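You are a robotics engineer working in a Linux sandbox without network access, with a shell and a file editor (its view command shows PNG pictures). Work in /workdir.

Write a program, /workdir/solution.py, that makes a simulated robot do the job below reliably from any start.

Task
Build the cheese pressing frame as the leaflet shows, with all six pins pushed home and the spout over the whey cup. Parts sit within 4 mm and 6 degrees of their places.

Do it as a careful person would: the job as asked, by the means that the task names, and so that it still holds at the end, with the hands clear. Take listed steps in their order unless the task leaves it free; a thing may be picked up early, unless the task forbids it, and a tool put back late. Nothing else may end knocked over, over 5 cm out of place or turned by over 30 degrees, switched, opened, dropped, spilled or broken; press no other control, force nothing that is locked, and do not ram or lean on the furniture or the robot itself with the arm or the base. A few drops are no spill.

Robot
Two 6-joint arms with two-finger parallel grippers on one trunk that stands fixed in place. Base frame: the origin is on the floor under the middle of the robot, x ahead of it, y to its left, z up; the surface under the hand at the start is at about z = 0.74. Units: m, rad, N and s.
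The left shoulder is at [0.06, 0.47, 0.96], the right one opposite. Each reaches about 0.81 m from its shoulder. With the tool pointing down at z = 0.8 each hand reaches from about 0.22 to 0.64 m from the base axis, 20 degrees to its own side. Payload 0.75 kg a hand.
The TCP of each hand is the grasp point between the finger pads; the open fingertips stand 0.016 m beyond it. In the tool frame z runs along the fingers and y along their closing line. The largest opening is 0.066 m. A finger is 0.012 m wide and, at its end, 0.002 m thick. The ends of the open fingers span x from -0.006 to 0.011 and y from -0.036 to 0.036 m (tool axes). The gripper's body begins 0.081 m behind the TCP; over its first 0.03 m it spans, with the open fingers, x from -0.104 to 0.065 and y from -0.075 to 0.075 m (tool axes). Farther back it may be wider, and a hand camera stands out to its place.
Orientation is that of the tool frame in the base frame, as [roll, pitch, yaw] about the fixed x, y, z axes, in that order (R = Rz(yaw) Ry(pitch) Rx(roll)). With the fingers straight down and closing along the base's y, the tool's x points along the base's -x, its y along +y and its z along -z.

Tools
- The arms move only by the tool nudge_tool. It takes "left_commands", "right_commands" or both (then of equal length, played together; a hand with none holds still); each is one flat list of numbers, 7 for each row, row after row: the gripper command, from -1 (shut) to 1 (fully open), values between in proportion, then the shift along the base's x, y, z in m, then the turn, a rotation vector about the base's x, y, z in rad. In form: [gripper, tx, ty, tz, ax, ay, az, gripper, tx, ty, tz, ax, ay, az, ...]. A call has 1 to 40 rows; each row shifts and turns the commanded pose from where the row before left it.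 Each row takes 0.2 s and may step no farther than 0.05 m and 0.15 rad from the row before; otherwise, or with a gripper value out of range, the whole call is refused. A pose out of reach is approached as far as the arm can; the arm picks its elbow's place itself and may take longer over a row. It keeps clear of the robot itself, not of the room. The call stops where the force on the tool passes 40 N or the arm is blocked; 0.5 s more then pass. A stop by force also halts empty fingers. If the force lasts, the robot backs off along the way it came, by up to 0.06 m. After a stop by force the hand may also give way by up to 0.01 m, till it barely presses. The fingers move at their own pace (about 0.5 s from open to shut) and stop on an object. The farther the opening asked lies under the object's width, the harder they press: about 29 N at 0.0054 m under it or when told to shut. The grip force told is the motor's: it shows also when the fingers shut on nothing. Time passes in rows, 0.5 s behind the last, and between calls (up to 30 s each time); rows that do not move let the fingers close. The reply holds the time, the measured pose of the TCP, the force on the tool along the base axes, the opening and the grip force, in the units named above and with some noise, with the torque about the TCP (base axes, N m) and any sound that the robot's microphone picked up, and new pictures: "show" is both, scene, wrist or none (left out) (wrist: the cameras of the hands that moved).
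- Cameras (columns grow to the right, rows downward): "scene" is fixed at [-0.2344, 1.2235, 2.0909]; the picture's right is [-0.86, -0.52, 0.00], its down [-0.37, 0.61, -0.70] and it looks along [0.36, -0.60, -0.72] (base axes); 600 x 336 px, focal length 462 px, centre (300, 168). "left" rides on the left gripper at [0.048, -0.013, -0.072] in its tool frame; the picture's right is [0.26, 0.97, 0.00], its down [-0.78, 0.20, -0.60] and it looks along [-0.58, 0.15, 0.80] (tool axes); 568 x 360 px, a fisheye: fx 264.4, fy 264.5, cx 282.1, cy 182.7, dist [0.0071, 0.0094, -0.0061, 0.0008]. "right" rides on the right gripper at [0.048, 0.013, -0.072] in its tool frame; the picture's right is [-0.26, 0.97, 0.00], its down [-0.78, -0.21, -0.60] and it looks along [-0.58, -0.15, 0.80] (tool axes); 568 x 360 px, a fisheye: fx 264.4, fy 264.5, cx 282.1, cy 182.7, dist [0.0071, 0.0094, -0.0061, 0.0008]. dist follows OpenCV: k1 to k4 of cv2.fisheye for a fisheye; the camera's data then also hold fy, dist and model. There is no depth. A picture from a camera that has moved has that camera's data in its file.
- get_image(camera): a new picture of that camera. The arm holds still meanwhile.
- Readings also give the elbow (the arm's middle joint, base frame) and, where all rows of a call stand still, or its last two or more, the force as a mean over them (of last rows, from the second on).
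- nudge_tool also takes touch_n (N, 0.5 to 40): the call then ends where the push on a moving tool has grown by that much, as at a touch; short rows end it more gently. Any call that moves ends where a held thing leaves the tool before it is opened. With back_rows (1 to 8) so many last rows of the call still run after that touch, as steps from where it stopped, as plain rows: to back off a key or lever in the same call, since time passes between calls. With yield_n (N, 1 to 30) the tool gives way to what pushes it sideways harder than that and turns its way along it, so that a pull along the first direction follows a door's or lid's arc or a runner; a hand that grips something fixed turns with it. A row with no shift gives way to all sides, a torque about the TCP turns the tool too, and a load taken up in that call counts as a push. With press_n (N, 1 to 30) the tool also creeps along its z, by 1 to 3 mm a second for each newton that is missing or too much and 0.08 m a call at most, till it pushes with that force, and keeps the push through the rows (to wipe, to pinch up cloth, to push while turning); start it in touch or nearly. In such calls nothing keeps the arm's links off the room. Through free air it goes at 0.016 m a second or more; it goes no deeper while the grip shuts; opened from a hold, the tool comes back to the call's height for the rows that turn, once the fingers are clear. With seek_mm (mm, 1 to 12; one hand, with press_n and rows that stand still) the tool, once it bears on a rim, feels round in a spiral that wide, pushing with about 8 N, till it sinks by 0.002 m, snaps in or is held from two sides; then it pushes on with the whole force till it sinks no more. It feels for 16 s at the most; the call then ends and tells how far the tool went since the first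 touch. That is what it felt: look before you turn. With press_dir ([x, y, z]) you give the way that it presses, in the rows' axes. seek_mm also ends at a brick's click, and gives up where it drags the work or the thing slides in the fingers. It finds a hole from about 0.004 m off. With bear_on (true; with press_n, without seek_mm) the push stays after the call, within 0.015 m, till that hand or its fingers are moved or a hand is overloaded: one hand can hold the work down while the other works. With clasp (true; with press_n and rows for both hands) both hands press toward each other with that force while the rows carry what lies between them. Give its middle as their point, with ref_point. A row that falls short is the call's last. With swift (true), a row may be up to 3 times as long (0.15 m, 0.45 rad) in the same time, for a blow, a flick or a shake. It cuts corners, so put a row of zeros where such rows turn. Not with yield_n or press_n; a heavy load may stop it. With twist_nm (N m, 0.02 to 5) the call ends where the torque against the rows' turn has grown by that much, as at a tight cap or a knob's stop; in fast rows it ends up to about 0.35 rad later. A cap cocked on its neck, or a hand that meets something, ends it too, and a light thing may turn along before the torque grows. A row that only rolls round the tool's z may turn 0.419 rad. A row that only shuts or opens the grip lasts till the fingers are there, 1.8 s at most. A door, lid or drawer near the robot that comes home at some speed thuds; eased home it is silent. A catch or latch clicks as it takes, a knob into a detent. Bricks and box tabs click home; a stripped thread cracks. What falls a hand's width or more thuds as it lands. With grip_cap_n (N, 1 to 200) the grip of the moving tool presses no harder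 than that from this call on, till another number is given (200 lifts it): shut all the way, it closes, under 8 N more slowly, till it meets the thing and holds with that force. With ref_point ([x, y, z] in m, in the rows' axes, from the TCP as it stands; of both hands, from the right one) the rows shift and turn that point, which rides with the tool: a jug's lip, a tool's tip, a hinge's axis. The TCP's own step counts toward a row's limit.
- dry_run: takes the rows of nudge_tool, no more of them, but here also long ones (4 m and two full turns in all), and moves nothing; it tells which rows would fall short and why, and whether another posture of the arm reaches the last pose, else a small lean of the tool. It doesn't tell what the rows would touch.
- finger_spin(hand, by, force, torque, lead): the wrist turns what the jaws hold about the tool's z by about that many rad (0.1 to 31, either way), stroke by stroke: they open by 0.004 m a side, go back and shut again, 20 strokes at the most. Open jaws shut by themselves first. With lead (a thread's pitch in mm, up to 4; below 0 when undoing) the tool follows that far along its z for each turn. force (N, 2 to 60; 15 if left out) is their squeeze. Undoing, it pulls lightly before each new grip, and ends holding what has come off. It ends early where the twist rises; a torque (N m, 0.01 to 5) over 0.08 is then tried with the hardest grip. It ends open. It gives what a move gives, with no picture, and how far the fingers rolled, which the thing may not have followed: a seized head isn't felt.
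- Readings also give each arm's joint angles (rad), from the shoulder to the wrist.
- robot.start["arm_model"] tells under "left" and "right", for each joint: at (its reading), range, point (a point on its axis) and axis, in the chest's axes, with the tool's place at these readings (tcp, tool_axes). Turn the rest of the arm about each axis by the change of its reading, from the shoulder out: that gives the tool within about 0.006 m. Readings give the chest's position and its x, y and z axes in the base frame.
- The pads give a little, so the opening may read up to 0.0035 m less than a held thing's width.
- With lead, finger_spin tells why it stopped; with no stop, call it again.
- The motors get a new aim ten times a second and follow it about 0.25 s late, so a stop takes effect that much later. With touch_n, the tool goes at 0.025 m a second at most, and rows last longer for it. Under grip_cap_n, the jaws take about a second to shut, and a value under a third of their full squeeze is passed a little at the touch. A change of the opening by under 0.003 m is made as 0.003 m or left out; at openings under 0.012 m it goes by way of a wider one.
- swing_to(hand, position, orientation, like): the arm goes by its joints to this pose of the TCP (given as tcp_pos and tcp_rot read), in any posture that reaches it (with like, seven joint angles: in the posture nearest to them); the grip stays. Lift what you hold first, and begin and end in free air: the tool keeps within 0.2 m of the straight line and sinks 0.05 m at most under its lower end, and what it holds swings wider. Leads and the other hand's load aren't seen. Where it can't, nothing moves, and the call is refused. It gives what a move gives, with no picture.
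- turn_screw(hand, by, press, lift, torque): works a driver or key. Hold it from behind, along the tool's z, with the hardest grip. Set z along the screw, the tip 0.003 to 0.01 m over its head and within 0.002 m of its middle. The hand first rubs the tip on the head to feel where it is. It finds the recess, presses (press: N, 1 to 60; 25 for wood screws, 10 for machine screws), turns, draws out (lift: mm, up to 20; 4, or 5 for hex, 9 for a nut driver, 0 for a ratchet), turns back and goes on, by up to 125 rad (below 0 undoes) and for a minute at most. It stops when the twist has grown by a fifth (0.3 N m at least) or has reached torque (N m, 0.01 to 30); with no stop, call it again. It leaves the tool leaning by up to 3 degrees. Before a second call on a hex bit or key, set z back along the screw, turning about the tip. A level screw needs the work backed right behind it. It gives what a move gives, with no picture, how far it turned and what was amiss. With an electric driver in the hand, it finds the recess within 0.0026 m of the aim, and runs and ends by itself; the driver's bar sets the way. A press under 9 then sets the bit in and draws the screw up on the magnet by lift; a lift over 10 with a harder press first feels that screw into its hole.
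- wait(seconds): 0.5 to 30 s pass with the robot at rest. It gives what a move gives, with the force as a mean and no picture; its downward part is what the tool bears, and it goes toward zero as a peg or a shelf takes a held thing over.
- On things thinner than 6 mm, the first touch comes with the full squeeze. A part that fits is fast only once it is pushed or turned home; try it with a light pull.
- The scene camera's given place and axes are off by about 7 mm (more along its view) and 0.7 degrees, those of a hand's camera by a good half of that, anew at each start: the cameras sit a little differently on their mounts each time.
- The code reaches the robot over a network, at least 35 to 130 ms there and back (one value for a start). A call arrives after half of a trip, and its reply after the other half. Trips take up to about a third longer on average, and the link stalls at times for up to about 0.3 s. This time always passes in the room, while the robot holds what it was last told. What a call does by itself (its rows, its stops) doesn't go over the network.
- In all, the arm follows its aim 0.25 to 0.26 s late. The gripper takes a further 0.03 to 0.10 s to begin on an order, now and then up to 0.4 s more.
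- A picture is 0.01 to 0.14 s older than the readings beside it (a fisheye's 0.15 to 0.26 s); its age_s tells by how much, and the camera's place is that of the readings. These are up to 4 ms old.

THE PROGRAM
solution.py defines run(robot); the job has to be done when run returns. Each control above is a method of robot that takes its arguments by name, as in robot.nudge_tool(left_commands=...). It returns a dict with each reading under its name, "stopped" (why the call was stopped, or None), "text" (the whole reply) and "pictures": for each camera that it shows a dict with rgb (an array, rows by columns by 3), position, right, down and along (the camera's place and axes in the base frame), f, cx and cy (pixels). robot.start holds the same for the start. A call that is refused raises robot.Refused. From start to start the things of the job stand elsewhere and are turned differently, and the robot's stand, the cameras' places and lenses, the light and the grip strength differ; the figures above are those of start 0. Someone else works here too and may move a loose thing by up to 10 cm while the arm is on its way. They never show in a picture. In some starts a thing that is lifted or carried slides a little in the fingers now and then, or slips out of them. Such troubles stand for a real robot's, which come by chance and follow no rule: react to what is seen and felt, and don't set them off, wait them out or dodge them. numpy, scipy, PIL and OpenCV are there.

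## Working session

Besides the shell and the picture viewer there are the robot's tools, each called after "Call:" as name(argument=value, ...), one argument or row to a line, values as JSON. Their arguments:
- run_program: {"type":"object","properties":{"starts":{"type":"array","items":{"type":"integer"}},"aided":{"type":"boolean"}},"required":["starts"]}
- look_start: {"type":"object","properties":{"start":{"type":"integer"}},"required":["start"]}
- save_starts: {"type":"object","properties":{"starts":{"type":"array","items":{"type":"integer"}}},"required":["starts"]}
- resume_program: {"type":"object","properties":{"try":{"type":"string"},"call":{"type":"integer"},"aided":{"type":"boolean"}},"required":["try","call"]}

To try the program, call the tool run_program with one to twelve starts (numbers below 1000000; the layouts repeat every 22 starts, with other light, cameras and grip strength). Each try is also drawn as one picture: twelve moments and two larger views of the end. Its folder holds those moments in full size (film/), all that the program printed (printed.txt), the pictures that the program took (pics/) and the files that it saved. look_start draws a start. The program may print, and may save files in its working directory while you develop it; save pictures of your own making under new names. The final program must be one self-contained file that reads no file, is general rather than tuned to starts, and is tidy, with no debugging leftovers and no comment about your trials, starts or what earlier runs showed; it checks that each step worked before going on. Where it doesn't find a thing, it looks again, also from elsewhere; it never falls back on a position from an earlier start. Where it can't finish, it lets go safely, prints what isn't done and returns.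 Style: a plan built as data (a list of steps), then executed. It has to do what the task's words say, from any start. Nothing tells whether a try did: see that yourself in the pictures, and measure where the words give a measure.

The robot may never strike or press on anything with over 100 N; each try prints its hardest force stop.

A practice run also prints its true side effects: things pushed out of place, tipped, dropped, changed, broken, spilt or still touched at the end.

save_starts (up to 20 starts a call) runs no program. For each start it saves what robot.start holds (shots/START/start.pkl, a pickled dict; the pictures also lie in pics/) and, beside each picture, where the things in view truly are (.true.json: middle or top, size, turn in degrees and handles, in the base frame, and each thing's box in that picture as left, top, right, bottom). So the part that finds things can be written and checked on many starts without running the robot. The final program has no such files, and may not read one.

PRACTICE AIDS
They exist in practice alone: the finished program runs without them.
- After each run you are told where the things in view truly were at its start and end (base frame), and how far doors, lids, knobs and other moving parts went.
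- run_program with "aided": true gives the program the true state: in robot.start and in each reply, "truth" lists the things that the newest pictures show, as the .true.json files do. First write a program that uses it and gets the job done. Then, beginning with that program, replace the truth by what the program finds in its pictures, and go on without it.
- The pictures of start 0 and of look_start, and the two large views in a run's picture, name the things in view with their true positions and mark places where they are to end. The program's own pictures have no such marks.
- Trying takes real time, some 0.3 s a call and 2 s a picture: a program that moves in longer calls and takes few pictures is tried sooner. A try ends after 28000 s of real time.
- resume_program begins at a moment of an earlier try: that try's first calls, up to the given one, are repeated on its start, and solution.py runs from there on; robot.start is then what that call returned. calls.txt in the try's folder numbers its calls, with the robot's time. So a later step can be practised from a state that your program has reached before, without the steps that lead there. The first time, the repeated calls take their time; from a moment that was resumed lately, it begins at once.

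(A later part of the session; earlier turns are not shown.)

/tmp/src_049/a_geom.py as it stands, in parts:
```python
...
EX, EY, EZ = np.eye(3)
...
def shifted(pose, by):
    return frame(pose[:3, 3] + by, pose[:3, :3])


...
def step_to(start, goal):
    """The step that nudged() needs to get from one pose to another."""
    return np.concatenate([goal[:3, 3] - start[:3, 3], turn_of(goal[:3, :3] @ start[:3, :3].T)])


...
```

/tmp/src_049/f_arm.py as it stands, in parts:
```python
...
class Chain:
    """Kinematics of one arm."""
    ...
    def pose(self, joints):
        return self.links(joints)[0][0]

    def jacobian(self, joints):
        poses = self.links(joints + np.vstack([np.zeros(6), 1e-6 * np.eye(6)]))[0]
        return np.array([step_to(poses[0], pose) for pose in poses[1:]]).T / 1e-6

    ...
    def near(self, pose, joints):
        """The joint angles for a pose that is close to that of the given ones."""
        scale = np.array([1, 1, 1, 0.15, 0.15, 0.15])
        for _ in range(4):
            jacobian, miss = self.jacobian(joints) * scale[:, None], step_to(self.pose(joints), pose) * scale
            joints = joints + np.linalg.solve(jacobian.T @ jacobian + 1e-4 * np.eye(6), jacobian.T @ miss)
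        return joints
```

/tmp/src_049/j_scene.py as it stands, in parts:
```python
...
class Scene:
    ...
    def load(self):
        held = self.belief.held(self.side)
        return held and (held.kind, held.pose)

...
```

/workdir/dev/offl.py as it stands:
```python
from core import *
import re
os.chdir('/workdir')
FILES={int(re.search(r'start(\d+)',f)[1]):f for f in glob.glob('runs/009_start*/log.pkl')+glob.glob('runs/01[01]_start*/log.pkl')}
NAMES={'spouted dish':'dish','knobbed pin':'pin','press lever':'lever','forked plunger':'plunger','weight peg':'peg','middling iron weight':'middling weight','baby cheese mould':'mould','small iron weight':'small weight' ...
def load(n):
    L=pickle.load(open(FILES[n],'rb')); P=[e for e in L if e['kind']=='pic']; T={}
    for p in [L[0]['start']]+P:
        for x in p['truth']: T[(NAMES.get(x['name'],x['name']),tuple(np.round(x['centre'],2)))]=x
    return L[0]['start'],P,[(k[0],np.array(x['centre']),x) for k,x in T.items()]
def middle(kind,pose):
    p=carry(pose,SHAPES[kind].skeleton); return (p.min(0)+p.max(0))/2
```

Call:
resume_program(
  try="052_start60",
  call=64,
)

```text
start 60: the program ran to its end; ended at 179 s after 6 calls; force stops 1, the hardest at 40 N; side effects: wj weight0 is still touched; picture: runs/055_start60/film.png
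truly, at the start (base frame, m): tall post middle [0.621, 0.541, 0.753], turned 80.0 degrees; short post middle [0.506, 0.423, 0.753], turned 66.0 degrees; spouted dish middle [0.575, -0.033, 0.754], turned 0.0 degrees; baby cheese mould middle [0.677, -0.286, 0.77], turned 79.0 degrees; blue follower middle [0.294, 0.149, 0.755], turned 179.0 degrees; guide bar middle [0.663, 0.286, 0.749], turned 92.0 degrees; forked plunger middle [0.29, 0.566, 0.75], turned -109.0 degrees; press lever middle [0.594, 0.202, 0.751], turned -85.0 degrees; weight peg middle [0.462, -0.214, 0.78], turned -88.0 degrees; knobbed pin middle [0.294, 0.232, 0.748], turned 21.0 degrees; knobbed pin middle [0.313, 0.301, 0.748], turned -120.0 degrees; knobbed pin middle [0.464, -0.032, 0.748], turned -157.0 degrees; knobbed pin middle [0.339, -0.285, 0.748], turned 124.0 degrees; knobbed pin middle [0.473, -0.276, 0.748], turned 71.0 degrees; knobbed pin middle [0.606, -0.212, 0.748], turned -75.0 degrees; large iron weight middle [0.683, -0.104, 0.748], turned 3.0 degrees
truly, at the end (base frame, m): tall post middle [0.621, 0.541, 0.753], turned 80.0 degrees; short post middle [0.506, 0.423, 0.753], turned 66.0 degrees; spouted dish middle [0.575, -0.033, 0.754], turned 0.0 degrees; blue follower middle [0.294, 0.149, 0.755], turned 179.0 degrees; guide bar middle [0.663, 0.286, 0.749], turned 92.0 degrees; forked plunger middle [0.29, 0.566, 0.75], turned -109.0 degrees; press lever middle [0.594, 0.202, 0.751], turned -85.0 degrees; weight peg middle [0.462, -0.214, 0.78], turned -88.0 degrees; knobbed pin middle [0.294, 0.232, 0.748], turned 21.0 degrees; knobbed pin middle [0.313, 0.301, 0.748], turned -120.0 degrees; knobbed pin middle [0.464, -0.032, 0.748], turned -157.0 degrees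; knobbed pin middle [0.339, -0.285, 0.748], turned 124.0 degrees; large iron weight middle [0.681, -0.108, 0.768], turned 2.0 degrees; middling iron weight middle [0.483, -0.089, 0.748], turned -104.0 degrees; small iron weight middle [0.557, -0.201, 0.748], turned 72.0 degrees; whey cup middle [0.54, 0.556, 0.756], turned 115.0 degrees
start 172.8 [0.531, 1.155, 0.0, 0.763, 0.005, 0.487, -0.04] 0.7761 [14.0, 7.5, -8.7] [0.14, -0.08, -0.01] 
up 174.0 [0.531, 1.154, 0.0, 0.763, 0.0, 0.497, -0.038] 0.7761 [12.0, 7.5, -9.3] [-0.03, -0.06, 0.0] 
up 175.2 [0.531, 1.152, 0.0, 0.764, 0.002, 0.494, -0.038] 0.7774 [21.0, 12.1, -12.8] [-0.04, 0.19, 0.0] 
up 176.4 [0.531, 1.152, 0.0, 0.764, 0.007, 0.492, -0.042] 0.7782 [30.3, 18.2, -16.2] [-0.08, 0.1, 0.02] 
up 177.7 [0.531, 1.15, 0.0, 0.764, 0.003, 0.496, -0.038] 0.7785 [28.5, 15.9, -18.5] [-0.02, -0.01, -0.02] 
up 179.1 [0.531, 1.15, 0.0, 0.763, 0.002, 0.503, -0.038] 0.7782 [-5.3, -3.5, -1.1] [0.05, -0.16, -0.01] stopped in row 3 (ri
```

```bash
cd /workdir; cat > /tmp/x.py <<'E'
def run(robot):
    ch = Chain('right', np.array([0, 0, .96]))
    def go(rows, tag):
        r = robot.nudge_tool(right_commands=[float(v) for row in rows for v in (-1, *row)])
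        if tag: print(tag, np.delete(r['right_joint angles'], [0, 2, 4, 6]), r['right_tcp_pos'][2], r['right_wrist_force'], (r['stopped'] or '')[:20])
        return r
    r = go([np.zeros(6)], 'start')
    q = np.delete(r['right_joint angles'], 2) + [0, -.04, -.02, 0, 0, 0]
    J = ch.jacobian(q)
    for tag, row in (('A', np.append(J[:3, 1] * -0.005, [0, 0, 0])), ('B', [0, 0, 0.003, 0, 0, 0]), ('C', np.append([0, 0, 0.003], J[3:, 1] * -0.005)), ('D', np.append([0, 0, 0.003], J[3:, 1] * 0.005))):
        for n in range(6):
            r = go([row] * 3, tag)
            if r['stopped']: break
        for n in range(20):
            if r['right_joint angles'][1] > 1.145: break
            r = go([[0, 0, -0.008, 0, 0, 0]], '')
        if not r['stopped']: go([[0, 0, 0.008, 0, 0, 0]] * 4, ' pre')
E
cat src/a_geom.py src/f_arm.py /tmp/x.py > solution.py
```

```text
(no output)
```

Call:
resume_program(
  try="052_start60",
  call=64,
)

```text
start 60: the program ran to its end; ended at 204 s after 29 calls; force stops 1, the hardest at 40 N; side effects: wj weight0 is still touched; picture: runs/056_start60/film.png
truly, at the start (base frame, m): tall post middle [0.621, 0.541, 0.753], turned 80.0 degrees; short post middle [0.506, 0.423, 0.753], turned 66.0 degrees; spouted dish middle [0.575, -0.033, 0.754], turned 0.0 degrees; baby cheese mould middle [0.677, -0.286, 0.77], turned 79.0 degrees; blue follower middle [0.294, 0.149, 0.755], turned 179.0 degrees; guide bar middle [0.663, 0.286, 0.749], turned 92.0 degrees; forked plunger middle [0.29, 0.566, 0.75], turned -109.0 degrees; press lever middle [0.594, 0.202, 0.751], turned -85.0 degrees; weight peg middle [0.462, -0.214, 0.78], turned -88.0 degrees; knobbed pin middle [0.294, 0.232, 0.748], turned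 21.0 degrees; knobbed pin middle [0.313, 0.301, 0.748], turned -120.0 degrees; knobbed pin middle [0.464, -0.032, 0.748], turned -157.0 degrees; knobbed pin middle [0.339, -0.285, 0.748], turned 124.0 degrees; knobbed pin middle [0.473, -0.276, 0.748], turned 71.0 degrees; knobbed pin middle [0.606, -0.212, 0.748], turned -75.0 degrees; large iron weight middle [0.683, -0.104, 0.748], turned 3.0 degrees
truly, at the end (base frame, m): tall post middle [0.621, 0.541, 0.753], turned 80.0 degrees; short post middle [0.506, 0.423, 0.753], turned 66.0 degrees; spouted dish middle [0.575, -0.033, 0.754], turned 0.0 degrees; baby cheese mould middle [0.677, -0.286, 0.77], turned 79.0 degrees; blue follower middle [0.294, 0.149, 0.755], turned 179.0 degrees; guide bar middle [0.663, 0.286, 0.749], turned 92.0 degrees; forked plunger middle [0.29, 0.566, 0.75], turned -109.0 degrees; press lever middle [0.594, 0.202, 0.751], turned -85.0 degrees; weight peg middle [0.462, -0.214, 0.78], turned -88.0 degrees; knobbed pin middle [0.294, 0.232, 0.748], turned 21.0 degrees; knobbed pin middle [0.313, 0.301, 0.748], turned -120.0 degrees; knobbed pin middle [0.464, -0.032, 0.748], turned -157.0 degrees; knobbed pin middle [0.339, -0.285, 0.748], turned 124.0 degrees; knobbed pin middle [0.606, -0.212, 0.748], turned -75.0 degrees; large iron weight middle [0.683, -0.106, 0.874], turned 2.0 degrees; middling iron weight middle [0.483, -0.089, 0.748], turned -104.0 degrees
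start [1.155 0.763 0.487] 0.7761 [14.0, 7.5, -8.7] 
A [1.15  0.752 0.52 ] 0.7803 [3.0, 2.1, -7.1] 
A [1.147 0.721 0.553] 0.7904 [1.2, 0.4, -7.6] 
A [1.145 0.682 0.592] 0.8039 [3.0, 1.3, -6.7] 
A [1.143 0.648 0.627] 0.8155 [1.9, 1.2, -7.6] 
A [1.14 0.6  0.67] 0.8323 [-3.5, -2.5, -5.7] 
A [1.136 0.536 0.721] 0.856 [-9.9, -6.7, -3.0] 
 pre [1.147 0.52  0.742] 0.8521 [-4.8, -2.8, -5.0] 
B [1.145 0.489 0.77 ] 0.8629 [-4.8, -2.7, -4.6] 
B [1.14  0.433 0.815] 0.8858 [-11.8, -8.1, -3.0] 
B [1.138 0.417 0.836] 0.8903 [-10.5, -6.2, -2.9] 
B [1.141 0.372 0.871] 0.9033 [-6.9, -4.5, -2.8] 
B [1.175 0.276 0.934] 0.9112 [-2.9, -1.6, -3.5] 
B [1.182 0.257 0.958] 0.9121 [0.0, -1.0, -4.3] 
 pre [1.18  0.257 0.958] 0.9123 [0.1, -0.6, -3.8] 
C [1.175 0.267 0.956] 0.9124 [3.4, 2.6, -5.0] 
C [1.182 0.251 0.962] 0.9136 [2.3, 1.7, -6.8] 
C [1.176 0.339 0.909] 0.8872 [27.5, 15.9, -12.0] 
C [1.18  0.342 0.916] 0.8807 [-9.3, -6.0, -2.2] stopped in row 2 (ri
D [1.204 0.267 0.977] 0.8875 [-6.8, -2.6, -1.5] 
D [1.208 0.262 0.983] 0.8878 [-5.0, -3.6, -1.3] 
D [1.201 0.342 0.948] 0.8626 [1.1, 0.9, -5.6] 
D [1.208 0.25  1.016] 0.8883 [-1.2, -2.2, -4.0] 
D [1.201 0.264 1.016] 0.8881 [1.1, 0.3, -3.5] 
D [1.192 0.286 1.026] 0.8823 [-1.0, -0.1, -5.4] 
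 pre [1.196 0.265 1.052] 0.8855 [2.5, 0.9, -7.2]
```

```bash
cd /workdir; cat > /tmp/x.py <<'E'
def run(robot):
    ch = Chain('right', np.array([0, 0, .96]))
    def go(rows, tag):
        r = robot.nudge_tool(right_commands=[float(v) for row in rows for v in (-1, *row)])
        if tag: print(tag, np.delete(r['right_joint angles'], [0, 2, 4, 6]), r['right_tcp_pos'][2], r['right_wrist_force'], (r['stopped'] or '')[:20])
        return r
    r = go([np.zeros(6)], 'start')
    q = np.delete(r['right_joint angles'], 2) + [0, -.04, -.02, 0, 0, 0]
    def rows(dq, n):
        nonlocal q
        dq = np.array(dq); out = [step_to(ch.pose(q + dq * k / n), ch.pose(q + dq * (k + 1) / n)) for k in range(n)]; q = q + dq
        return out
    for n in range(3):
        r = go([[0, 0, 0.008, 0, 0, 0], np.zeros(6)], 'T'); q = ch.near(shifted(ch.pose(q), 0.008 * EZ), q)
    for n in range(4):
        r = go(rows([0, -0.013, 0, 0, 0.013, 0], 1) + [np.zeros(6)], 'q2q5')
        if r['stopped']: return
    for n in range(6):
        r = go(rows([0, -0.013, 0, 0, 0, 0], 1) + [np.zeros(6)], 'q2')
        if r['stopped']: return
E
cat src/a_geom.py src/f_arm.py /tmp/x.py > solution.py
```

```text
(no output)
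```

Call:
resume_program(
  try="052_start60",
  call=64,
)

```text
start 60: the program ran to its end; ended at 180 s after 8 calls; force stops 1, the hardest at 40 N; side effects: wj weight0 is still touched; picture: runs/057_start60/film.png
truly, at the start (base frame, m): tall post middle [0.621, 0.541, 0.753], turned 80.0 degrees; short post middle [0.506, 0.423, 0.753], turned 66.0 degrees; spouted dish middle [0.575, -0.033, 0.754], turned 0.0 degrees; baby cheese mould middle [0.677, -0.286, 0.77], turned 79.0 degrees; blue follower middle [0.294, 0.149, 0.755], turned 179.0 degrees; guide bar middle [0.663, 0.286, 0.749], turned 92.0 degrees; forked plunger middle [0.29, 0.566, 0.75], turned -109.0 degrees; press lever middle [0.594, 0.202, 0.751], turned -85.0 degrees; weight peg middle [0.462, -0.214, 0.78], turned -88.0 degrees; knobbed pin middle [0.294, 0.232, 0.748], turned 21.0 degrees; knobbed pin middle [0.313, 0.301, 0.748], turned -120.0 degrees; knobbed pin middle [0.464, -0.032, 0.748], turned -157.0 degrees; knobbed pin middle [0.339, -0.285, 0.748], turned 124.0 degrees; knobbed pin middle [0.473, -0.276, 0.748], turned 71.0 degrees; knobbed pin middle [0.606, -0.212, 0.748], turned -75.0 degrees; large iron weight middle [0.683, -0.104, 0.748], turned 3.0 degrees
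truly, at the end (base frame, m): tall post middle [0.621, 0.541, 0.753], turned 80.0 degrees; short post middle [0.506, 0.423, 0.753], turned 66.0 degrees; spouted dish middle [0.575, -0.033, 0.754], turned 0.0 degrees; baby cheese mould middle [0.677, -0.286, 0.77], turned 79.0 degrees; blue follower middle [0.294, 0.149, 0.755], turned 179.0 degrees; guide bar middle [0.663, 0.286, 0.749], turned 92.0 degrees; forked plunger middle [0.29, 0.566, 0.75], turned -109.0 degrees; press lever middle [0.594, 0.202, 0.751], turned -85.0 degrees; weight peg middle [0.462, -0.214, 0.78], turned -88.0 degrees; knobbed pin middle [0.294, 0.232, 0.748], turned 21.0 degrees; knobbed pin middle [0.313, 0.301, 0.748], turned -120.0 degrees; knobbed pin middle [0.464, -0.032, 0.748], turned -157.0 degrees; knobbed pin middle [0.339, -0.285, 0.748], turned 124.0 degrees; knobbed pin middle [0.606, -0.212, 0.748], turned -75.0 degrees; large iron weight middle [0.67, -0.114, 0.758], turned 2.0 degrees; middling iron weight middle [0.483, -0.089, 0.748], turned -104.0 degrees
start [1.155 0.763 0.487] 0.7761 [14.0, 7.5, -8.7] 
T [1.152 0.763 0.501] 0.7762 [17.7, 10.8, -9.9] 
T [1.152 0.766 0.515] 0.7743 [19.7, 11.3, -12.9] 
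T [1.15  0.766 0.531] 0.773 [19.7, 11.1, -14.1] 
q2q5 [1.15  0.766 0.541] 0.7723 [26.4, 14.5, -17.4] 
q2q5 [1.148 0.766 0.553] 0.7714 [28.9, 17.4, -18.9] 
q2q5 [1.147 0.766 0.572] 0.7697 [25.5, 15.1, -19.6] 
q2q5 [1.148 0.764 0.583] 0.7688 [-1.6, -1.2, -1.7] stopped in row 2 (ri
```

```bash
cd /workdir; python - <<'E'
import pickle
L = pickle.load(open('runs/052_start60/log.pkl','rb'))['log']
for e in L:
    if e['kind']=='drive' and 55<e['call']<=64: print(e['call'], e['aim'].round(4).tolist(), e['q1'].round(4).tolist())
    if e['kind']=='nudge_tool' and 60<e['call']<=66: print(e['call'], e['r']['clock'], e['r']['right_wrist_force'])
E
```

```text
57 [0.5403, 1.0737, 0.8978, -0.0238, 0.3936, -0.003] [0.5382, 1.0816, 0.9176, -0.0169, 0.3907, -0.0071]
59 [0.5299, 1.1236, 0.8315, 0.0068, 0.4101, -0.042] [0.5318, 1.1285, 0.8585, 0.0229, 0.3996, -0.056]
60 [0.5291, 1.1601, 0.7756, 0.0086, 0.4294, -0.0441] [0.5304, 1.1623, 0.8082, 0.0241, 0.417, -0.0588]
61 168.6 [-11.7, -6.9, 2.6]
61 [0.5294, 1.1901, 0.7255, 0.0082, 0.4493, -0.0434] [0.5302, 1.1916, 0.7626, 0.0241, 0.4325, -0.0587]
62 170.0 [3.1, 1.6, 1.7]
63 172.0 [14.4, 8.6, -8.7]
63 [0.5323, 1.1057, 0.7441, -0.0068, 0.495, -0.0267] [0.5308, 1.1562, 0.7623, 0.0054, 0.4865, -0.0395]
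65 173.2 [11.5, 7.5, -8.4]
66 174.2 [13.0, 7.6, -7.7]
```

```bash
cd /workdir; cat > /tmp/x.py <<'E'
def run(robot):
    ch = Chain('right', np.array([0, 0, .96]))
    q = np.array([0.5323, 1.1057, 0.7441, -0.0068, 0.495, -0.0267]); home = q.copy(); last = None
    def go(dq, n, tag=''):
        nonlocal q, last
        dq = np.array([0, dq[0], dq[1], 0, dq[2], 0]); rows = [step_to(ch.pose(q + dq * k / n), ch.pose(q + dq * (k + 1) / n)) for k in range(n)]; q = q + dq
        r = robot.nudge_tool(right_commands=[float(v) for row in rows for v in (-1, *row)]); last = np.delete(r['right_joint angles'], 2)
        if r['stopped']: q = last.copy()
        if tag: print(tag, last[[1, 2, 4]], 'aim', q[1].round(3), r['right_wrist_force'], (r['stopped'] or '')[:18])
        return not r['stopped']
    def reset():
        d = home - q; go((d[1] + 0.045, d[2] + 0.02, d[4]), 12); go((0, 0, 0), 8, '  at')
    reset()
    for rep in range(2):
        go((-0.2, 0, 0.2), 10, 'V1'); reset()
        go((-0.16, 0, 0.16), 26, 'V2'); reset()
        go((-0.03, -0.04, 0), 3); go((-0.13, 0, 0.16), 22, 'V3'); reset()
        go((-0.03, -0.04, 0), 3); go((-0.17, 0, 0.2), 9, 'V4'); reset()
        go((-0.05, -0.02, 0), 5); go((0, 0, 0), 8, '  edge'); go((-0.15, 0, 0.2), 8, 'V5'); reset()
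E
cat src/a_geom.py src/f_arm.py /tmp/x.py > solution.py
```

```text
(no output)
```

Call:
resume_program(
  try="052_start60",
  call=64,
)

```text
start 60: the program ran to its end; ended at 273 s after 40 calls; force stops 7, the hardest at 40 N; side effects: wj weight0 is still touched; wj weight0 does not stay where it was left; picture: runs/058_start60/film.png
truly, at the start (base frame, m): tall post middle [0.621, 0.541, 0.753], turned 80.0 degrees; short post middle [0.506, 0.423, 0.753], turned 66.0 degrees; spouted dish middle [0.575, -0.033, 0.754], turned 0.0 degrees; baby cheese mould middle [0.677, -0.286, 0.77], turned 79.0 degrees; blue follower middle [0.294, 0.149, 0.755], turned 179.0 degrees; guide bar middle [0.663, 0.286, 0.749], turned 92.0 degrees; forked plunger middle [0.29, 0.566, 0.75], turned -109.0 degrees; press lever middle [0.594, 0.202, 0.751], turned -85.0 degrees; weight peg middle [0.462, -0.214, 0.78], turned -88.0 degrees; knobbed pin middle [0.294, 0.232, 0.748], turned 21.0 degrees; knobbed pin middle [0.313, 0.301, 0.748], turned -120.0 degrees; knobbed pin middle [0.464, -0.032, 0.748], turned -157.0 degrees; knobbed pin middle [0.339, -0.285, 0.748], turned 124.0 degrees; knobbed pin middle [0.473, -0.276, 0.748], turned 71.0 degrees; knobbed pin middle [0.606, -0.212, 0.748], turned -75.0 degrees; large iron weight middle [0.683, -0.104, 0.748], turned 3.0 degrees
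truly, at the end (base frame, m): tall post middle [0.621, 0.541, 0.753], turned 80.0 degrees; short post middle [0.506, 0.423, 0.753], turned 66.0 degrees; spouted dish middle [0.575, -0.033, 0.754], turned 0.0 degrees; blue follower middle [0.294, 0.149, 0.755], turned 179.0 degrees; guide bar middle [0.663, 0.286, 0.749], turned 92.0 degrees; forked plunger middle [0.29, 0.566, 0.75], turned -109.0 degrees; press lever middle [0.594, 0.202, 0.751], turned -85.0 degrees; weight peg middle [0.462, -0.214, 0.78], turned -88.0 degrees; knobbed pin middle [0.294, 0.232, 0.748], turned 21.0 degrees; knobbed pin middle [0.313, 0.301, 0.748], turned -120.0 degrees; knobbed pin middle [0.464, -0.032, 0.748], turned -157.0 degrees; knobbed pin middle [0.339, -0.285, 0.748], turned 124.0 degrees; large iron weight middle [0.685, -0.106, 0.776], turned 1.0 degrees; middling iron weight middle [0.483, -0.089, 0.748], turned -104.0 degrees; small iron weight middle [0.557, -0.201, 0.748], turned 72.0 degrees; whey cup middle [0.54, 0.556, 0.756], turned 115.0 degrees
  at [1.166 0.778 0.494] aim 1.151 [-4.7, -1.9, 0.1] 
V1 [0.998 0.789 0.684] aim 0.951 [13.9, 8.3, -6.2] 
  at [1.166 0.78  0.497] aim 1.151 [-6.6, -3.1, -0.4] 
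V2 [1.04  0.784 0.649] aim 0.991 [12.6, 7.9, -6.7] 
  at [1.161 0.787 0.497] aim 1.151 [-5.8, -3.1, 0.8] 
V3 [1.157 0.752 0.565] aim 1.157 [3.6, 2.4, -1.9] stopped in row 13 
  at [1.157 0.763 0.503] aim 1.151 [-7.1, -4.0, -1.5] 
V4 [1.154 0.691 0.59 ] aim 1.154 [1.1, 0.5, -1.2] stopped in row 6 (
  at [1.155 0.766 0.49 ] aim 1.151 [5.6, 2.9, -2.5] 
  edge [1.141 0.744 0.492] aim 1.101 [4.0, 1.6, -7.2] 
V5 [1.14  0.737 0.607] aim 1.14 [-0.2, -0.6, -1.4] stopped in row 7 (
  at [1.148 0.763 0.499] aim 1.151 [-12.2, -7.0, -0.2] 
V1 [1.145 0.738 0.653] aim 1.145 [-2.7, -1.1, -1.1] stopped in row 9 (
  at [1.148 0.763 0.487] aim 1.151 [3.7, 2.2, -1.0] 
V2 [1.042 0.744 0.658] aim 0.991 [2.2, 1.5, -7.4] 
  at [1.145 0.766 0.489] aim 1.151 [-1.4, -1.1, -0.2] 
V3 [1.134 0.686 0.644] aim 1.134 [-1.0, -0.3, -2.3] stopped in row 21 
  at [1.143 0.764 0.501] aim 1.151 [2.5, 1.5, -1.1] 
V4 [1.14  0.707 0.63 ] aim 1.14 [6.7, 4.5, -2.6] stopped in row 8 (
  at [1.143 0.768 0.49 ] aim 1.151 [2.4, 2.1, -0.8] 
  edge [1.134 0.754 0.494] aim 1.101 [4.8, 3.6, -6.7] 
V5 [1.131 0.738 0.632] aim 1.131 [-2.9, -1.0, -1.1] stopped in row 7 (
  at [1.143 0.761 0.496] aim 1.151 [0.7, -0.8, 0.4]
```

```bash
cd /workdir; ls shots | tr '\n' ' '; ls shots/0 shots/0/pics; ls dev/*.py | tr '\n' ' '; cat dev/plan1.py | head -60
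```

```text
0 1 10 11 12 13 14 15 16 17 18 19 2 3 4 5 6 7 8 9 902 903 904 905 906 907 908 909 910 911 912 913 914 915 916 917 918 919 920 921 shots/0:
pics
start.pkl

shots/0/pics:
000_left.json
000_left.png
000_left.true.json
000_right.json
000_right.png
000_right.true.json
000_scene.json
000_scene.png
000_scene.true.json
dev/ana1.py dev/ba.py dev/band.py dev/base0.py dev/base1.py dev/bias.py dev/build.py dev/camu.py dev/core.py dev/diag.py dev/ed.py dev/entries.py dev/fing.py dev/fing0.py dev/fing1.py dev/fit1.py dev/fit2.py dev/fit3.py dev/fol.py dev/kin0.py dev/lg.py dev/models.py dev/near.py dev/offl.py dev/pins.py dev/plan0.py dev/plan1.py dev/stiff.py dev/surv.py dev/survey.py dev/survey_solution.py dev/t.py dev/t2.py dev/tail.py dev/tcp.py dev/tim.py dev/tmap.py dev/why.py dev/x1.py dev/x2.py dev/x3.py dev/x4.py dev/x5.py dev/x6.py dev/x60.py # offline plan-level flow with teleporting skills
from plan0 import *
class Fake(Workshop):
    def __init__(s,b): s.belief=b; s.parts={'base':b.of_kind('base')[0]}; s.hands={}; s.out=[]
    def find(s,*a): pass
    def recover(s): s.out.append('!!')
    def next_move(s,step):
        m=super().next_move(step); s.m=m; return m
    def draw(s,*a): pass
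    def watch(s,*a): pass
    def take(s,t,pick):
        t.pose=inverse(pick.grip.tool); t.holder=pick.side; t.grip=pick.grip; s.out.append(f"{t.kind[:2]}{pick.side[0].upper()}{'>' if s.m.spot else ''}{s.m.cost if s.m.thing is t else pick.cost+pick.grip.cost:.1f}")
    def put(s,t,spot): t.pose=spot.pose; t.holder=None; s.belief.lay_pins()
    def fit(s,t,step):
        if t.kind=='lever': s.out.append(f'(y{t.grip.tool[1,3]*1e3:.0f},z{t.grip.tool[1,2]:.1f},x{t.grip.tool[1,0]:.1f})')
    def inspect(s,*a,**k): pass
    def steady(s,t):
        l=s.belief.limbs['right']; l.joints=l.chain.solve(s.seat(RAISED).pose@t.grip.tool)[0]-l.offsets; l.gap=0.01; s.out.append(f'(H y{t.grip.tool[1,3]*1e3:.0f},z{t.grip.tool[1,2]:.1f},x{t.grip.tool[1,0]:.1f},s{l.chain.strain(l.joints):.1f})')
    def lower(s,t,step): s.release(t,step)
    def release(s,t,step): t.holder=None; t.pose=s.seat(step).pose; t.fitted=True; s.parts[step.name]=t
if __name__=='__main__':
  for n in map(int,sys.argv[1:]):
    b=full(n); s=Fake(b); s.TRIES=5; t0=time.time()
    try:
        with contextlib.redirect_stdout(None): s.work()
    except Hopeless as e: s.out.append(str(e))
    print(n,' '.join(s.out),round(time.time()-t0),flush=True)
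```

```bash
cd /workdir; cat src/k_planner.py src/i_grips.py
```

```text
# ---------------------------------------------------------------- choosing arms, grips, spots and viewpoints

@dataclass
class Berth:
    """Where a part is taken or left: its pose there, the way out, how far that runs in its mates, and the mates."""
    pose: np.ndarray
    way: np.ndarray = field(default_factory=EZ.copy)
    depth: float = 0.0
    mates: tuple = ()


@dataclass
class Hold:
    """How an arm serves a berth: the grip, the symmetry that the part is turned by, and the opening of the jaws."""
    cost: float
    side: str
    grip: Grip
    symmetry: np.ndarray
    gap: float


@dataclass
class Move:
    """The next move of a part: the hold that picks it up, and the spot for it if it cannot go straight to its seat."""
    cost: float
    thing: Thing
    pick: Hold
    spot: Berth = None


BACK_OFF = 60 * MM      # the open hand comes and goes this far along its fingers
STAND_OFF = 25 * MM     # a part is brought this near to its mates by a free route
RELAY_COST = 1.6        # of setting a part down and taking it anew; an easy hold costs nothing
POOR = 4.5
NO_MOVE = Move(np.inf, None, None)
EYE = np.array([48, 0, -72]) * MM   # the camera, in the tool's frame
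SPOUT = np.array([-76, 0, 28]) * MM
KNOB_END = np.array([-21.5, 0, -2]) * MM
SAG = frame([0, 0, -0.5 * MM], ry(-2.5 * DEG))      # of a pin in its hole, under the weight of its knob
FRONT = unit(np.array([-1, 0, 0.6]))


@functools.cache
def usable_grips(kind):
    """The grips in which the part stays clear of the palm. Those that hide its leading end or its spout from the camera cost more."""
    palm, grips = hand_skin()[0][~hand_skin()[1].any(1)], []
    for grip in GRIPS[kind][0]:
        if SHAPES[kind].distance(carry(grip.tool, palm)).min() > 5 * MM:
            end = carry(inverse(grip.tool), {"pin": (0.04, 0, 0), "dish": SPOUT}.get(kind, (0, 0, 0)))
            hidden = end[0] > EYE[0] and kind not in ("lever", "guide bar") or kind == "dish" and abs(end[1]) < 0.05
            grips.append(replace(grip, cost=grip.cost + 0.5 * hidden))
    return grips


def stations(tools, berth):
    """Tool poses on the way of the open hand to the part, and on the way of the part out of the berth."""
    backs, outs = np.array([0, 0.2, 0.5, 1]) * BACK_OFF, np.linspace(0, berth.depth + STAND_OFF, 4)[1:]
    poses = np.repeat(tools[:, None], len(backs) + len(outs), 1)
    poses[:, :len(backs), :3, 3] -= backs[:, None] * tools[:, None, :3, 2]
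    poses[:, len(backs):, :3, 3] += outs[:, None] * berth.way
    return poses, len(backs)


def strains(limb, tools):
    joints = limb.chain.solve(tools).reshape(tools.shape[:-2] + (6,))
    return limb.chain.strain(joints - limb.offsets), joints


def right_way_up(kind, pose):
    """The symmetries that leave a part, as it lies, with that side up for which its grips are made."""
    ups = (pose @ GRIPS[kind][1])[:, 2, :3] @ (-EY if KINDS[kind].resting[2, 1] else EZ)
    return GRIPS[kind][1][ups > ups.max() - 0.02]


def opening_for(width, spare=8 * MM):
    return np.clip(width + spare, 13 * MM, MAX_GAP)


def holds(scene, kind, berth, grips, taking):
    """The best hold for each of these grips that can serve the berth."""
    if not grips:
        return {}
    symmetries = GRIPS[kind][1] if berth.mates else right_way_up(kind, berth.pose)
    in_part = np.array([grip.tool for grip in grips])
    which, turned = (grid.ravel() for grid in np.indices((len(grips), len(symmetries))))
    poses, opened = stations(berth.pose @ symmetries[turned] @ in_part[which], berth)
    strain, joints = strains(scene.limb, poses)
    cost = strain.max(1)
    if kind == "pin" and not berth.mates:
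        cost += 2 * np.abs((berth.pose @ symmetries[turned])[:, 2, 1])
    keep = np.flatnonzero(cost < 2.5)
    if not len(keep):
        return {}
    if berth.mates:
        cost += 2 * strain[:, [0, -1]].max(1)
    which, turned, joints, cost = which[keep], turned[keep], joints[keep], cost[keep]
    widths = np.array([grips[k].width for k in which])
    sunk = 6 * MM if scene.belief.held(scene.side) and not (taking or berth.mates) else 0.8 * MM    # a part may be let go just above the table

    def crowding(rows, gaps):
        table, rest = (room.reshape(rows.shape[:2]).min(1) for room in scene.room(rows.reshape(-1, 6), np.repeat(gaps, rows.shape[1])))
        return np.where((table > -sunk) & (rest > -1.2 * MM), 1.2 * np.clip(1 - rest / (8 * MM), 0, 2) ** 2, np.inf)

    cost = cost + crowding(joints[:, opened:], widths) / 2
    best = {}
    for spare, extra in ((20 * MM, 0.0), (11 * MM, 0.3), (6 * MM, 0.9)) if taking else ((8 * MM, 0.0),):
        gaps = opening_for(widths, spare)
        total = cost + crowding(joints[:, :opened], gaps) + extra
        for k in np.flatnonzero(np.isfinite(total)):
            grip = grips[which[k]]
            if grip not in best or total[k] < best[grip].cost:
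                best[grip] = Hold(total[k], scene.side, grip, symmetries[turned[k]], gaps[k])
    return best


def free_spots(belief, thing, count):
    """Random poses in which the part would lie on the bare table clear of all others, and the room round each."""
    table, kind = belief.table, KINDS[thing.kind]
    free = table.top.copy()
    for body in table.fixtures + [Body(other.shape, other.pose) for other in belief.things
                                  if other is not thing and not other.lost and not other.holder]:
        rows, columns = table.cells(carry(body.pose, body.shape.skeleton))
        cv2.fillConvexPoly(free, cv2.convexHull(np.column_stack([columns, rows]).astype(np.int32)), 0)
    room = cv2.distanceTransform(free, cv2.DIST_L2, 5) * table.CELL
    cells = table.grid[(room > 20 * MM) & (table.grid[..., 0] < 0.7)]
    poses = np.tile(np.eye(4), (count, 1, 1))
    poses[:, :3, :3], poses[:, :3, 3] = rz(belief.rng.uniform(-np.pi, np.pi, count)), cells[belief.rng.integers(len(cells), size=count)]
    poses = poses @ kind.resting
    room = room[table.cells(part_skin(kind.name)[:60] @ poses[:, :3, :3].transpose(0, 2, 1) + poses[:, None, :3, 3])].min(1)
    return poses[room > 11 * MM], room[room > 11 * MM]


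def reach_costs(belief, kind, poses, others):
    """For each pose on the table a lower bound on the cost of serving it, with the holds at the move's other end."""
    best = np.full(len(poses), np.inf)
    for side, other in others.items():
        grips = sorted(other, key=lambda grip: grip.cost + other[grip].cost)[:40]
        if grips:
            limb = belief.limbs[side]
            near = np.flatnonzero(np.linalg.norm((poses[:, :3, 3] - limb.chain.shoulder)[:, :2], axis=1) < 0.72)
            in_part = right_way_up(kind, poses[0])[::1 + (kind not in ("pin", "guide bar")), None] @ np.array([grip.tool for grip in grips])
            costs = strains(limb, poses[near, None, None] @ in_part)[0] + [grip.cost + other[grip].cost for grip in grips]
            best[near] = np.minimum(best[near], costs.min((1, 2), initial=np.inf))
    return best


def cost_of(move):
    return move.cost


def steadying_grips():
    """The grips that sit squarely on the lever and keep the hand to the right of the plunger."""
    return [grip for grip in usable_grips("lever") if abs(grip.tool[2, 1]) < 0.01 and carry(grip.tool, hand_skin()[0])[:, 1].max() < -5 * MM]


def easiest(served):
    """The best of the holds of both arms, or None."""
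    return min((hold for side in served for hold in served[side].values()), key=lambda hold: hold.grip.cost + hold.cost, default=None)


def cheapest(first, second):
    """The cost of the best pair of holds with the same arm and grip, and the first of that pair."""
    pairs = [(grip.cost + hold.cost + second[side][grip].cost, hold)
             for side in first for grip, hold in first[side].items() if grip in second.get(side, ())]
    return min(pairs, key=lambda pair: pair[0], default=(np.inf, None))


class Planner:
    """Works out moves for one part. Things may be thought away, and ghosts (pairs of a side and a body) there once it is fitted."""

    def __init__(self, belief, thing, without=(), ghosts=(), berth=None):
        self.belief, self.thing, self.kind, self.berth = belief, thing, thing.kind, berth or Berth(thing.pose)
        self.scenes = {side: Scene(belief, side, (thing, *without), True, [body for whose, body in ghosts if whose == side])
                       for side in SIDES if belief.held(side) in (None, thing)}
        self.now = Planner(belief, thing, without, (), berth) if ghosts else self

    def serve(self, berth, taking, among=None):
        return {side: holds(scene, self.kind, berth, list(among.get(side, ())) if among else usable_grips(self.kind), taking)
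                for side, scene in self.scenes.items()}

    def picks(self):
        if self.thing.holder:
            grip = replace(self.thing.grip, tool=inverse(self.thing.pose), cost=0.0)
            return {self.thing.holder: {grip: Hold(0.0, self.thing.holder, grip, np.eye(4), grip.width)}}
        return self.serve(self.berth, True)

    def ease(self):
        """The cost of the easiest pick."""
        hold = easiest(self.picks)
        return hold.grip.cost + hold.cost if hold else np.inf

    def fittings(self, seat):
        """The holds that can bring the part into a seat. There are none while a loose thing lies in its way."""
        scene = next(iter(self.scenes.values()))
        swept = carry(seat.pose, part_skin(self.kind)) + np.linspace(0, seat.depth + STAND_OFF, 8)[:, None, None] * seat.way
        if scene.distances(swept, [body for thing, body in scene.things.items() if thing not in seat.mates]).min() < 1.5 * MM:
            return {}
        grips = {side: usable_grips(self.kind) + list(self.picks.get(side, ())) * bool(self.thing.holder) for side in SIDES}
        return self.serve(seat, False, {side: [grip for grip in grips[side] if not grip.makeshift] for side in SIDES})

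    def direct(self, fittings):
        cost, pick = cheapest(self.picks, fittings)
        return Move(cost, self.thing, pick)

    def relay(self, fittings=None, dislike=lambda places: 0):
        """The best move to a spot on the table, from which the part can then be fitted (if fittings are given)."""
        best = NO_MOVE
        for enough in (RELAY_COST + 1.5, POOR, POOR + 1):
            best = self.better_relay(best, fittings, dislike)
            if best.cost < enough:
                break
        return best

    def pass_on(self, side):
        """A move that at least brings the part well into the reach of an arm, or nearer to it."""
        def beyond(places):
            return np.maximum(np.linalg.norm((places - self.belief.limbs[side].chain.shoulder)[..., :2], axis=-1) - 0.63, 0)

        now = beyond(carry(self.belief.pose(self.thing) @ inverse(KINDS[self.kind].resting), np.zeros(3)))
        move = self.relay(None, lambda places: np.where(beyond(places) > max(now - 0.015, 0), np.inf, 25 * beyond(places)))
        return replace(move, cost=move.cost + 2 * RELAY_COST)

    def better_relay(self, best, fittings, dislike):
        """Draws a new set of spots, and tries the most promising ones."""
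        poses, room = free_spots(self.belief, self.thing, 12000)
        within, picks = np.ones(len(poses), bool), self.now.picks
        for served in filter(None, (picks, fittings)):
            shoulders = np.reshape([self.belief.limbs[side].chain.shoulder[:2] for side in served if served[side]], (-1, 2))
            within &= (np.linalg.norm(poses[:, None, :2, 3] - shoulders, axis=2) < 0.7).any(1)
        plain = RELAY_COST + 0.6 * np.clip(1 - room / (45 * MM), 0, 1) ** 2 + dislike(poses[:, :3, 3])
        within = np.flatnonzero(within & (plain < best.cost))[:900]
        if not len(within):
            return best
        poses, plain = poses[within], plain[within]
        bounds = plain + reach_costs(self.belief, self.kind, poses, picks)
        if fittings:
            bounds += reach_costs(self.belief, self.kind, poses, fittings)
        for tried, k in enumerate(np.argsort(bounds)[:40]):
            if bounds[k] + 0.03 * tried >= best.cost:
                break
            spot = Berth(poses[k])
            cost, pick = cheapest(picks, self.now.serve(spot, False, picks))
            if fittings and np.isfinite(cost):
                cost += cheapest(self.serve(spot, True, fittings), fittings)[0]
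            if cost + plain[k] < best.cost:
                best = Move(cost + plain[k], self.thing, pick, spot)
        return best


def prod(belief, pin, end, seat, run):
    """The arm and tool pose with which the shut fingertips best meet the end of a pin, coming some way along its axis."""
    tilt, swing, flip = (grid.ravel() * DEG for grid in np.meshgrid([15, 22, 30, 38, 46, 55], [-30, -15, 0, 15, 30], [0, 180]))
    tools = np.tile(np.eye(4), (len(tilt), 1, 1))
    tools[:, :3, :3] = rz(swing) @ ry(-tilt) @ DOWN @ rz(flip)
    corners = np.column_stack([np.where(flip, 8.1, -1.6), 0 * flip, 0 * flip + 16]) * MM
    tools[:, :3, 3] = end - np.einsum("nij,nj->ni", tools[:, :3, :3], corners)
    poses = np.array([[tool, shifted(tool, run * seat.way), backed(shifted(tool, 10 * MM * seat.way), 40 * MM)] for tool in tools])
    best = (np.inf, None, None)
    for side in SIDES:
        if not belief.held(side):
            strain, joints = strains(belief.limbs[side], poses)
            room = np.minimum(*Scene(belief, side, (pin,), True).room(joints.reshape(-1, 6), 0.0)).reshape(strain.shape).min(1)
            cost = (strain.max(1) + np.where(room > 0, 1.2 * np.clip(1 - room / (8 * MM), 0, 1) ** 2, np.inf) + np.abs(tilt - 30 * DEG)
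                    + np.abs(swing) + 0.3 * np.linalg.norm(joints[:, 0] - belief.limbs[side].joints, axis=1))
            if cost.min() < best[0]:
                best = cost.min(), side, tools[cost.argmin()]
    return best[1:]


def viewpoints(belief, side, target, distance, within, tried, axis):
    """Joint angles, best first, from which the camera sees a point clear of the fingers, from within some degrees of an axis."""
    limb, scene = belief.limbs[side], Scene(belief, side)
    sight = unit(limb.mount[:3, :3] @ [0, -0.36, 1])
    yaw, pitch, roll, far = (grid.ravel() for grid in np.meshgrid(
        np.arange(-180, 180, 15) * DEG, np.arange(-70, 51, 10) * DEG, np.array([-20, 0, 20]) * DEG, [0.85, 1, 1.2]))
    tools = np.tile(np.eye(4), (len(yaw), 1, 1))
    tools[:, :3, :3] = rz(yaw) @ ry(pitch) @ rx(roll) @ DOWN
    rays = tools[:, :3, :3] @ sight
    eyes = target - rays * distance * far[:, None]
    tools[:, :3, 3] = eyes - tools[:, :3, :3] @ limb.mount[:3, 3]
    strain, joints = strains(limb, tools)
    cost = (strain + 0.2 * np.linalg.norm(joints - limb.joints, axis=1) + 1.5 * np.abs(np.log(far)) + 0.5 * np.abs(roll)
            + 4 * np.maximum(np.arccos(np.clip(-rays @ axis, -1, 1)) - within * DEG, 0))
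    for eye in tried:
        cost += 2 * np.exp(-np.linalg.norm(eyes - eye, axis=1) / (0.35 * distance))
    order = np.argsort(cost)[:200]
    order = order[np.isfinite(cost[order])]
    if not len(order):
        return []
    room = np.minimum(*scene.room(joints[order], MAX_GAP, scene.load()))
    cost = np.where(room > 15 * MM, cost[order], np.inf)
    for body in list(scene.things.values()) + scene.fixtures + scene.other:
        into = inverse(body.pose)
        if body.shape.distance(carry(into, [target]))[0] > 12 * MM:
            cost += 2 * body.shape.hides(carry(into, target), carry(into, eyes[order]), 4 * MM)
    return [joints[order[k]] for k in np.argsort(cost)[:4] if np.isfinite(cost[k])]


# ---------------------------------------------------------------- grips

@dataclass(eq=False)
class Grip:
    """A way to hold a part. A makeshift one is only good for setting the part down elsewhere."""
    tool: np.ndarray        # the tool's pose in the part's frame
    pad: np.ndarray         # where the pads touch, in the tool's frame
    width: float
    cost: float
    makeshift: bool = False


def grips_at(point, closing, down, width, below, tilts, cost=0.0, skew=0, makeshift=False):
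    """Grips on a point (mm) with the fingertips reaching so far below it, for tilts about the closing line.

    The tilts are given with their costs; a positive one leans the fingers toward closing x down.
    Each comes twice: with the camera on the leading side and on the trailing side.
    """
    closing, down = np.array(closing, float), np.array(down, float)
    skewing = turn(np.cross(closing, down) * skew * DEG)
    for (tilt, extra), sign in itertools.product(tilts.items(), (1, -1)):
        z = skewing @ turn(closing * tilt * DEG) @ down
        y = skewing @ closing * sign
        sunk = below - (width / 2 + 8) * abs(np.sin(skew * DEG))
        pad = np.array([3.2, 0, 16 - (sunk - 5 * abs(np.sin(tilt * DEG))) / np.cos(tilt * DEG)]) * MM
        rotation = np.column_stack([np.cross(y, z), y, z])
        yield Grip(frame(np.array(point) * MM - rotation @ pad, rotation), pad, width * MM, cost + extra,
                   makeshift or skew != 0)


def either_way(tilts):
    return {sign * tilt: cost for tilt, cost in tilts.items() for sign in (1, -1)}


LEANS = {0: 0.0, 12: 0.0, 22: 0.05, 30: 0.15, 37: 0.35, 43: 0.7, 50: 1.3}
STRETCHES = {40: 1.2, 44: 1.3, 47: 1.4, 50: 1.5, 54: 1.7}


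def stick_grips(heights, width):
    """For the posts and the plunger, which lie on their side and are fitted upright."""
    below, tilts = width / 2 - 2.5, either_way({0: 0.5, 12: 0.3, 22: 0.05, 30: 0.0, 37: 0.2, 43: 0.6})
    for height, cost in heights.items():
        yield from grips_at((0, 0, height), EX, EY, width, below, tilts, cost)
    for skew in (-22, -14, 14, 22):
        yield from grips_at((0, 0, min(heights)), EX, EY, width, below, either_way({0: 0, 20: 0}), abs(skew) / 15, skew)


def beam_grips(places, width, height, makeshift=False):
    below = height / 2 - 2.2
    for y, cost in places.items():
        yield from grips_at((0, y, height / 2), EX, -EZ, width, below, either_way(LEANS), cost, makeshift=makeshift)
        for skew in (-24, -16, -9, 9, 16, 24):
            yield from grips_at((0, y, height / 2), EX, -EZ, width, below, either_way({0: 0, 22: 0}), cost + abs(skew) / 10, skew)


def lever_grips():
    """Only grips between the forks can fit the lever. Those on its round eye leave the hand free to lean toward its shoulder."""
    yield from beam_grips({38: 0.0, 30: 0.1, 46: 0.1}, 10.8, 20.6)
    yield from beam_grips({-28: 0.1, -50: 0.0, -75: 0.2, -105: 0.6}, 10.8, 20.6, True)
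    for closing in rz(np.array([-40, -20, 20]) * DEG)[:, :, 0]:
        yield from grips_at((0, -150.2, 10.3), closing, -EZ, 32, 8.1, either_way({22: 0.1, 37: 0.35, 50: 0.8}), 1.2, makeshift=True)


def wall_grips(angles, radius, z, below):
    for outward in rz(angles * DEG)[:, :, 0]:
        yield from grips_at(radius * outward + z * EZ, outward, -EZ, 3.7, below, either_way(LEANS))


def skewed_grips(angles, radius, z, below, skews):
    """Grips on the near wall of a vessel that stands too far off for any other."""
    for outward, skew in itertools.product(rz(angles * DEG)[:, :, 0], skews):
        yield from grips_at(radius * outward + z * EZ, outward, -EZ, 3.7, below, either_way({43: 0.7, 50: 1.0, 57: 1.4}), abs(skew) / 12, skew)


def round_grips(z, width, below, highest):
    """Grips across a round part. To stretch for a far one, the very fingertips take it higher up."""
    yield from grips_at((0, 0, z), EX, -EZ, width, below, LEANS)
    yield from grips_at((0, 0, highest), EX, -EZ, width, min(below, 7), STRETCHES)


def pin_grips():
    tilts = either_way({0: 0.5, 12: 0.4, 22: 0.15, 30: 0.0, 37: 0.2})
    yield from grips_at((-13, 0, 0), EY, -EZ, 15.8, 5.8, tilts)
    yield from grips_at((-13, 0, 0), EY, -EZ, 15.8, 3.8, tilts, 0.6)
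    for tilt, cost in either_way({0: 0.4, 15: 0.5, 30: 0.8}).items():
        yield from grips_at((-10.8, 0, 5.8), EX, -EZ, 21.6, 2 + 4 * abs(np.sin(tilt * DEG)), {tilt: cost}, makeshift=True)
        for x in (8, 18):
            yield from grips_at((x, 0, 0), EY, -EZ, 6, 3, {tilt: cost}, x / 20, makeshift=True)


def spins(axis, count):
    return np.array([frame(rotation=rotation) for rotation in turns(axis, np.arange(count) * 2 * np.pi / count)])


# For each part its grips, and the turns that leave it the same.
GRIPS = {kind: (list(grips), symmetries) for kind, (grips, symmetries) in {
    "tall post": (stick_grips({85: 0.0, 102: 0.1}, 25.8), spins(2, 2)),
    "short post": (stick_grips({75: 0.0, 98: 0.2}, 25.8), spins(2, 2)),
    "plunger": (stick_grips({70: 0.3, 84: 0.0, 108: 0.2}, 19.0), spins(2, 2)),
    "guide bar": (beam_grips({0: 0.0, 22: 0.1, -22: 0.1, 45: 0.4, -45: 0.4}, 37.8, 17.6), spins(2, 2)),
    "lever": (lever_grips(), spins(2, 1)),
    "dish": ([*wall_grips(np.arange(-150, 151, 15), 48.2, 14.5, 5), *skewed_grips(np.arange(-150, 151, 30), 48.2, 12.5, 8, (-16, 16))],
             spins(2, 1)),
    "mould": ([*wall_grips(np.zeros(1), 36.2, 52.5, 7.5), *skewed_grips(np.zeros(1), 36.2, 52.5, 10.5, (-24, -12, 12, 24))], spins(2, 24)),
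    "cup": (round_grips(20, 43.4, 10, 24), spins(2, 24)),
    "follower": (round_grips(20, 31.4, 9.5, 23), spins(2, 24)),
    "peg": (round_grips(48, 10.4, 12, 62), spins(2, 24)),
    "large weight": (round_grips(8, 54, 5.7, 10), spins(2, 24)),
    "middling weight": (round_grips(8, 44, 5.7, 10), spins(2, 24)),
    "small weight": (round_grips(8, 34, 5.7, 10), spins(2, 24)),
    "pin": (pin_grips(), spins(0, 36)),
}.items()}
MAX_GAP = 66 * MM
```

```bash
cd /workdir/dev; cat plan0.py | head -40; cat > /tmp/a.py <<'E'
import sys; sys.path.insert(0,'/workdir/dev')
from plan0 import *
import glob, json
for n in range(20):
    T = {}
    for f in glob.glob(f'/workdir/shots/{n}/pics/*.true.json') + glob.glob(f'/workdir/shots/{902+n}/pics/*.true.json')*0:
        d = json.load(open(f)); d = d if isinstance(d, list) else d.get('things', d)
        for t in d: T[t['name'] if 'name' in t else t['what']] = t
    out = []
    for k, t in T.items():
        if 'iron' in k or 'mould' in k or 'base' in k:
            p = np.array(t.get('middle') or t.get('top'))[:2]
            r = [np.linalg.norm(p - s) for s in ([0.06, 0.47], [0.06, -0.47])]
            out.append(f"{k[:6]} {min(r):.2f}{'LR'[int(np.argmin(r))]}" if 'base' not in k else f"base {p.round(2)}")
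    print(n, *sorted(out))
E
python /tmp/a.py
```

```text
from offl import *
def full(n):
    b,T=pickle.load(open(f'dev/bel{n}.pkl','rb')); b.table.beyond=[]
    off=[(t.kind,min((middle(t.kind,t.pose)-x[1] for x in T if x[0]==t.kind),key=np.linalg.norm)) for t in b.things if any(x[0]==t.kind for x in T)]
    m=np.median([o for k,o in off],0)
    for k,c,x in T:
        if k in KINDS and b.missing(k) and all(np.linalg.norm(middle(k,t.pose)-c-m)>0.02 for t in b.of_kind(k)):
            yaw=np.radians(x['yaw']+90*(x['tilt']!=90))
            b.add(k,KINDS[k].at(*(c+m)[:2],yaw),spread(MM,DEG))
    for t in b.of_kind('pin'):
        t.pose[2,3]-=min(0,carry(t.pose,t.shape.skeleton)[:,2].min()-TABLE)
    b.table.outline(b.known())
    return b
SEATS=[('short post',(0,-85,18.4),EZ,37),('tall post',(0,85,18.4),EZ,37),('pin',(-16.5,-85,40),-EX,40),('pin',(-16.5,85,40),-EX,40),('cup',(-96.7,0,1),EZ,6),('dish',(0,0,18.4),EZ,6),('mould',(0,0,22.4),EZ,16),('follower',(0,0,64.3),EZ,18),('guide bar',(0,0,133.2),EZ,80),('pin',(-10.6,-85,160.6),-EX,40),('pin',(-10.6,85,160.6),-EX,40),('plunger',(0,0,94.3),EZ,57),('lever',(0,0,187.5),EZ,26),('pin',(-10.6,85,199),-EX,40),('pin',(-9.7,0,198.3),-EX,40),('peg',(0,-150.2,193),EZ,15),('large weight',(0,-150.2,212),EZ,62),('middling weight',(0,-150.2,228),EZ,46),('small weight',(0,-150.2,244),EZ,30)]
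def tilt(g): return round(float(np.degrees(np.arccos(abs(g.tool[2,2])))))
if __name__=='__main__':
  for n in map(int,sys.argv[1:]):
    b=full(n); base=b.of_kind('base')[0]; out=[]; t0=time.time()
    for kind,at,way,depth in SEATS:
        things=[t for t in b.of_kind(kind) if not t.fitted]
        if not things: out.append(kind[:2]+'?'); continue
        seat=Berth(base.pose@frame(np.array(at)*MM),base.pose[:3,:3]@way,depth*MM,tuple(t for t in b.things if t.fitted or t is base))
        P=[Planner(b,t) for t in things]; fit_=P[0].fittings(seat)
        m=min((p.direct(fit_) for p in P),key=lambda m:m.cost)
        if m.cost>RELAY_COST+0.8:
            p=min(P,key=lambda p:min([h.cost+g.cost for s in p.picks for g,h in p.picks[s].items()],default=9)); m=min(m,p.relay(fit_),key=lambda m:m.cost)
        if m.pick is None: out.append(f"{kind[:3].upper()}:FAIL(p{sum(map(len,p.picks.values()))},f{sum(map(len,fit_.values()))})")
        else: out.append(f"{kind[:2]}{m.pick.side[0].upper()}{'>' if m.spot else ''}{m.cost:.1f}")
        m.thing.pose=seat.pose; m.thing.fitted=True
    print(n,' '.join(out),round(time.time()-t0),flush=True)Traceback (most recent call last):
  File "/tmp/a.py", line 12, in <module>
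    p = np.array(t.get('middle') or t.get('top'))[:2]
        ~~~~~~~~~~~~~~~~~~~~~~~~~~~~~~~~~~~~~~~~~^^^^
IndexError: too many indices for array: array is 0-dimensional, but 1 were indexed
```

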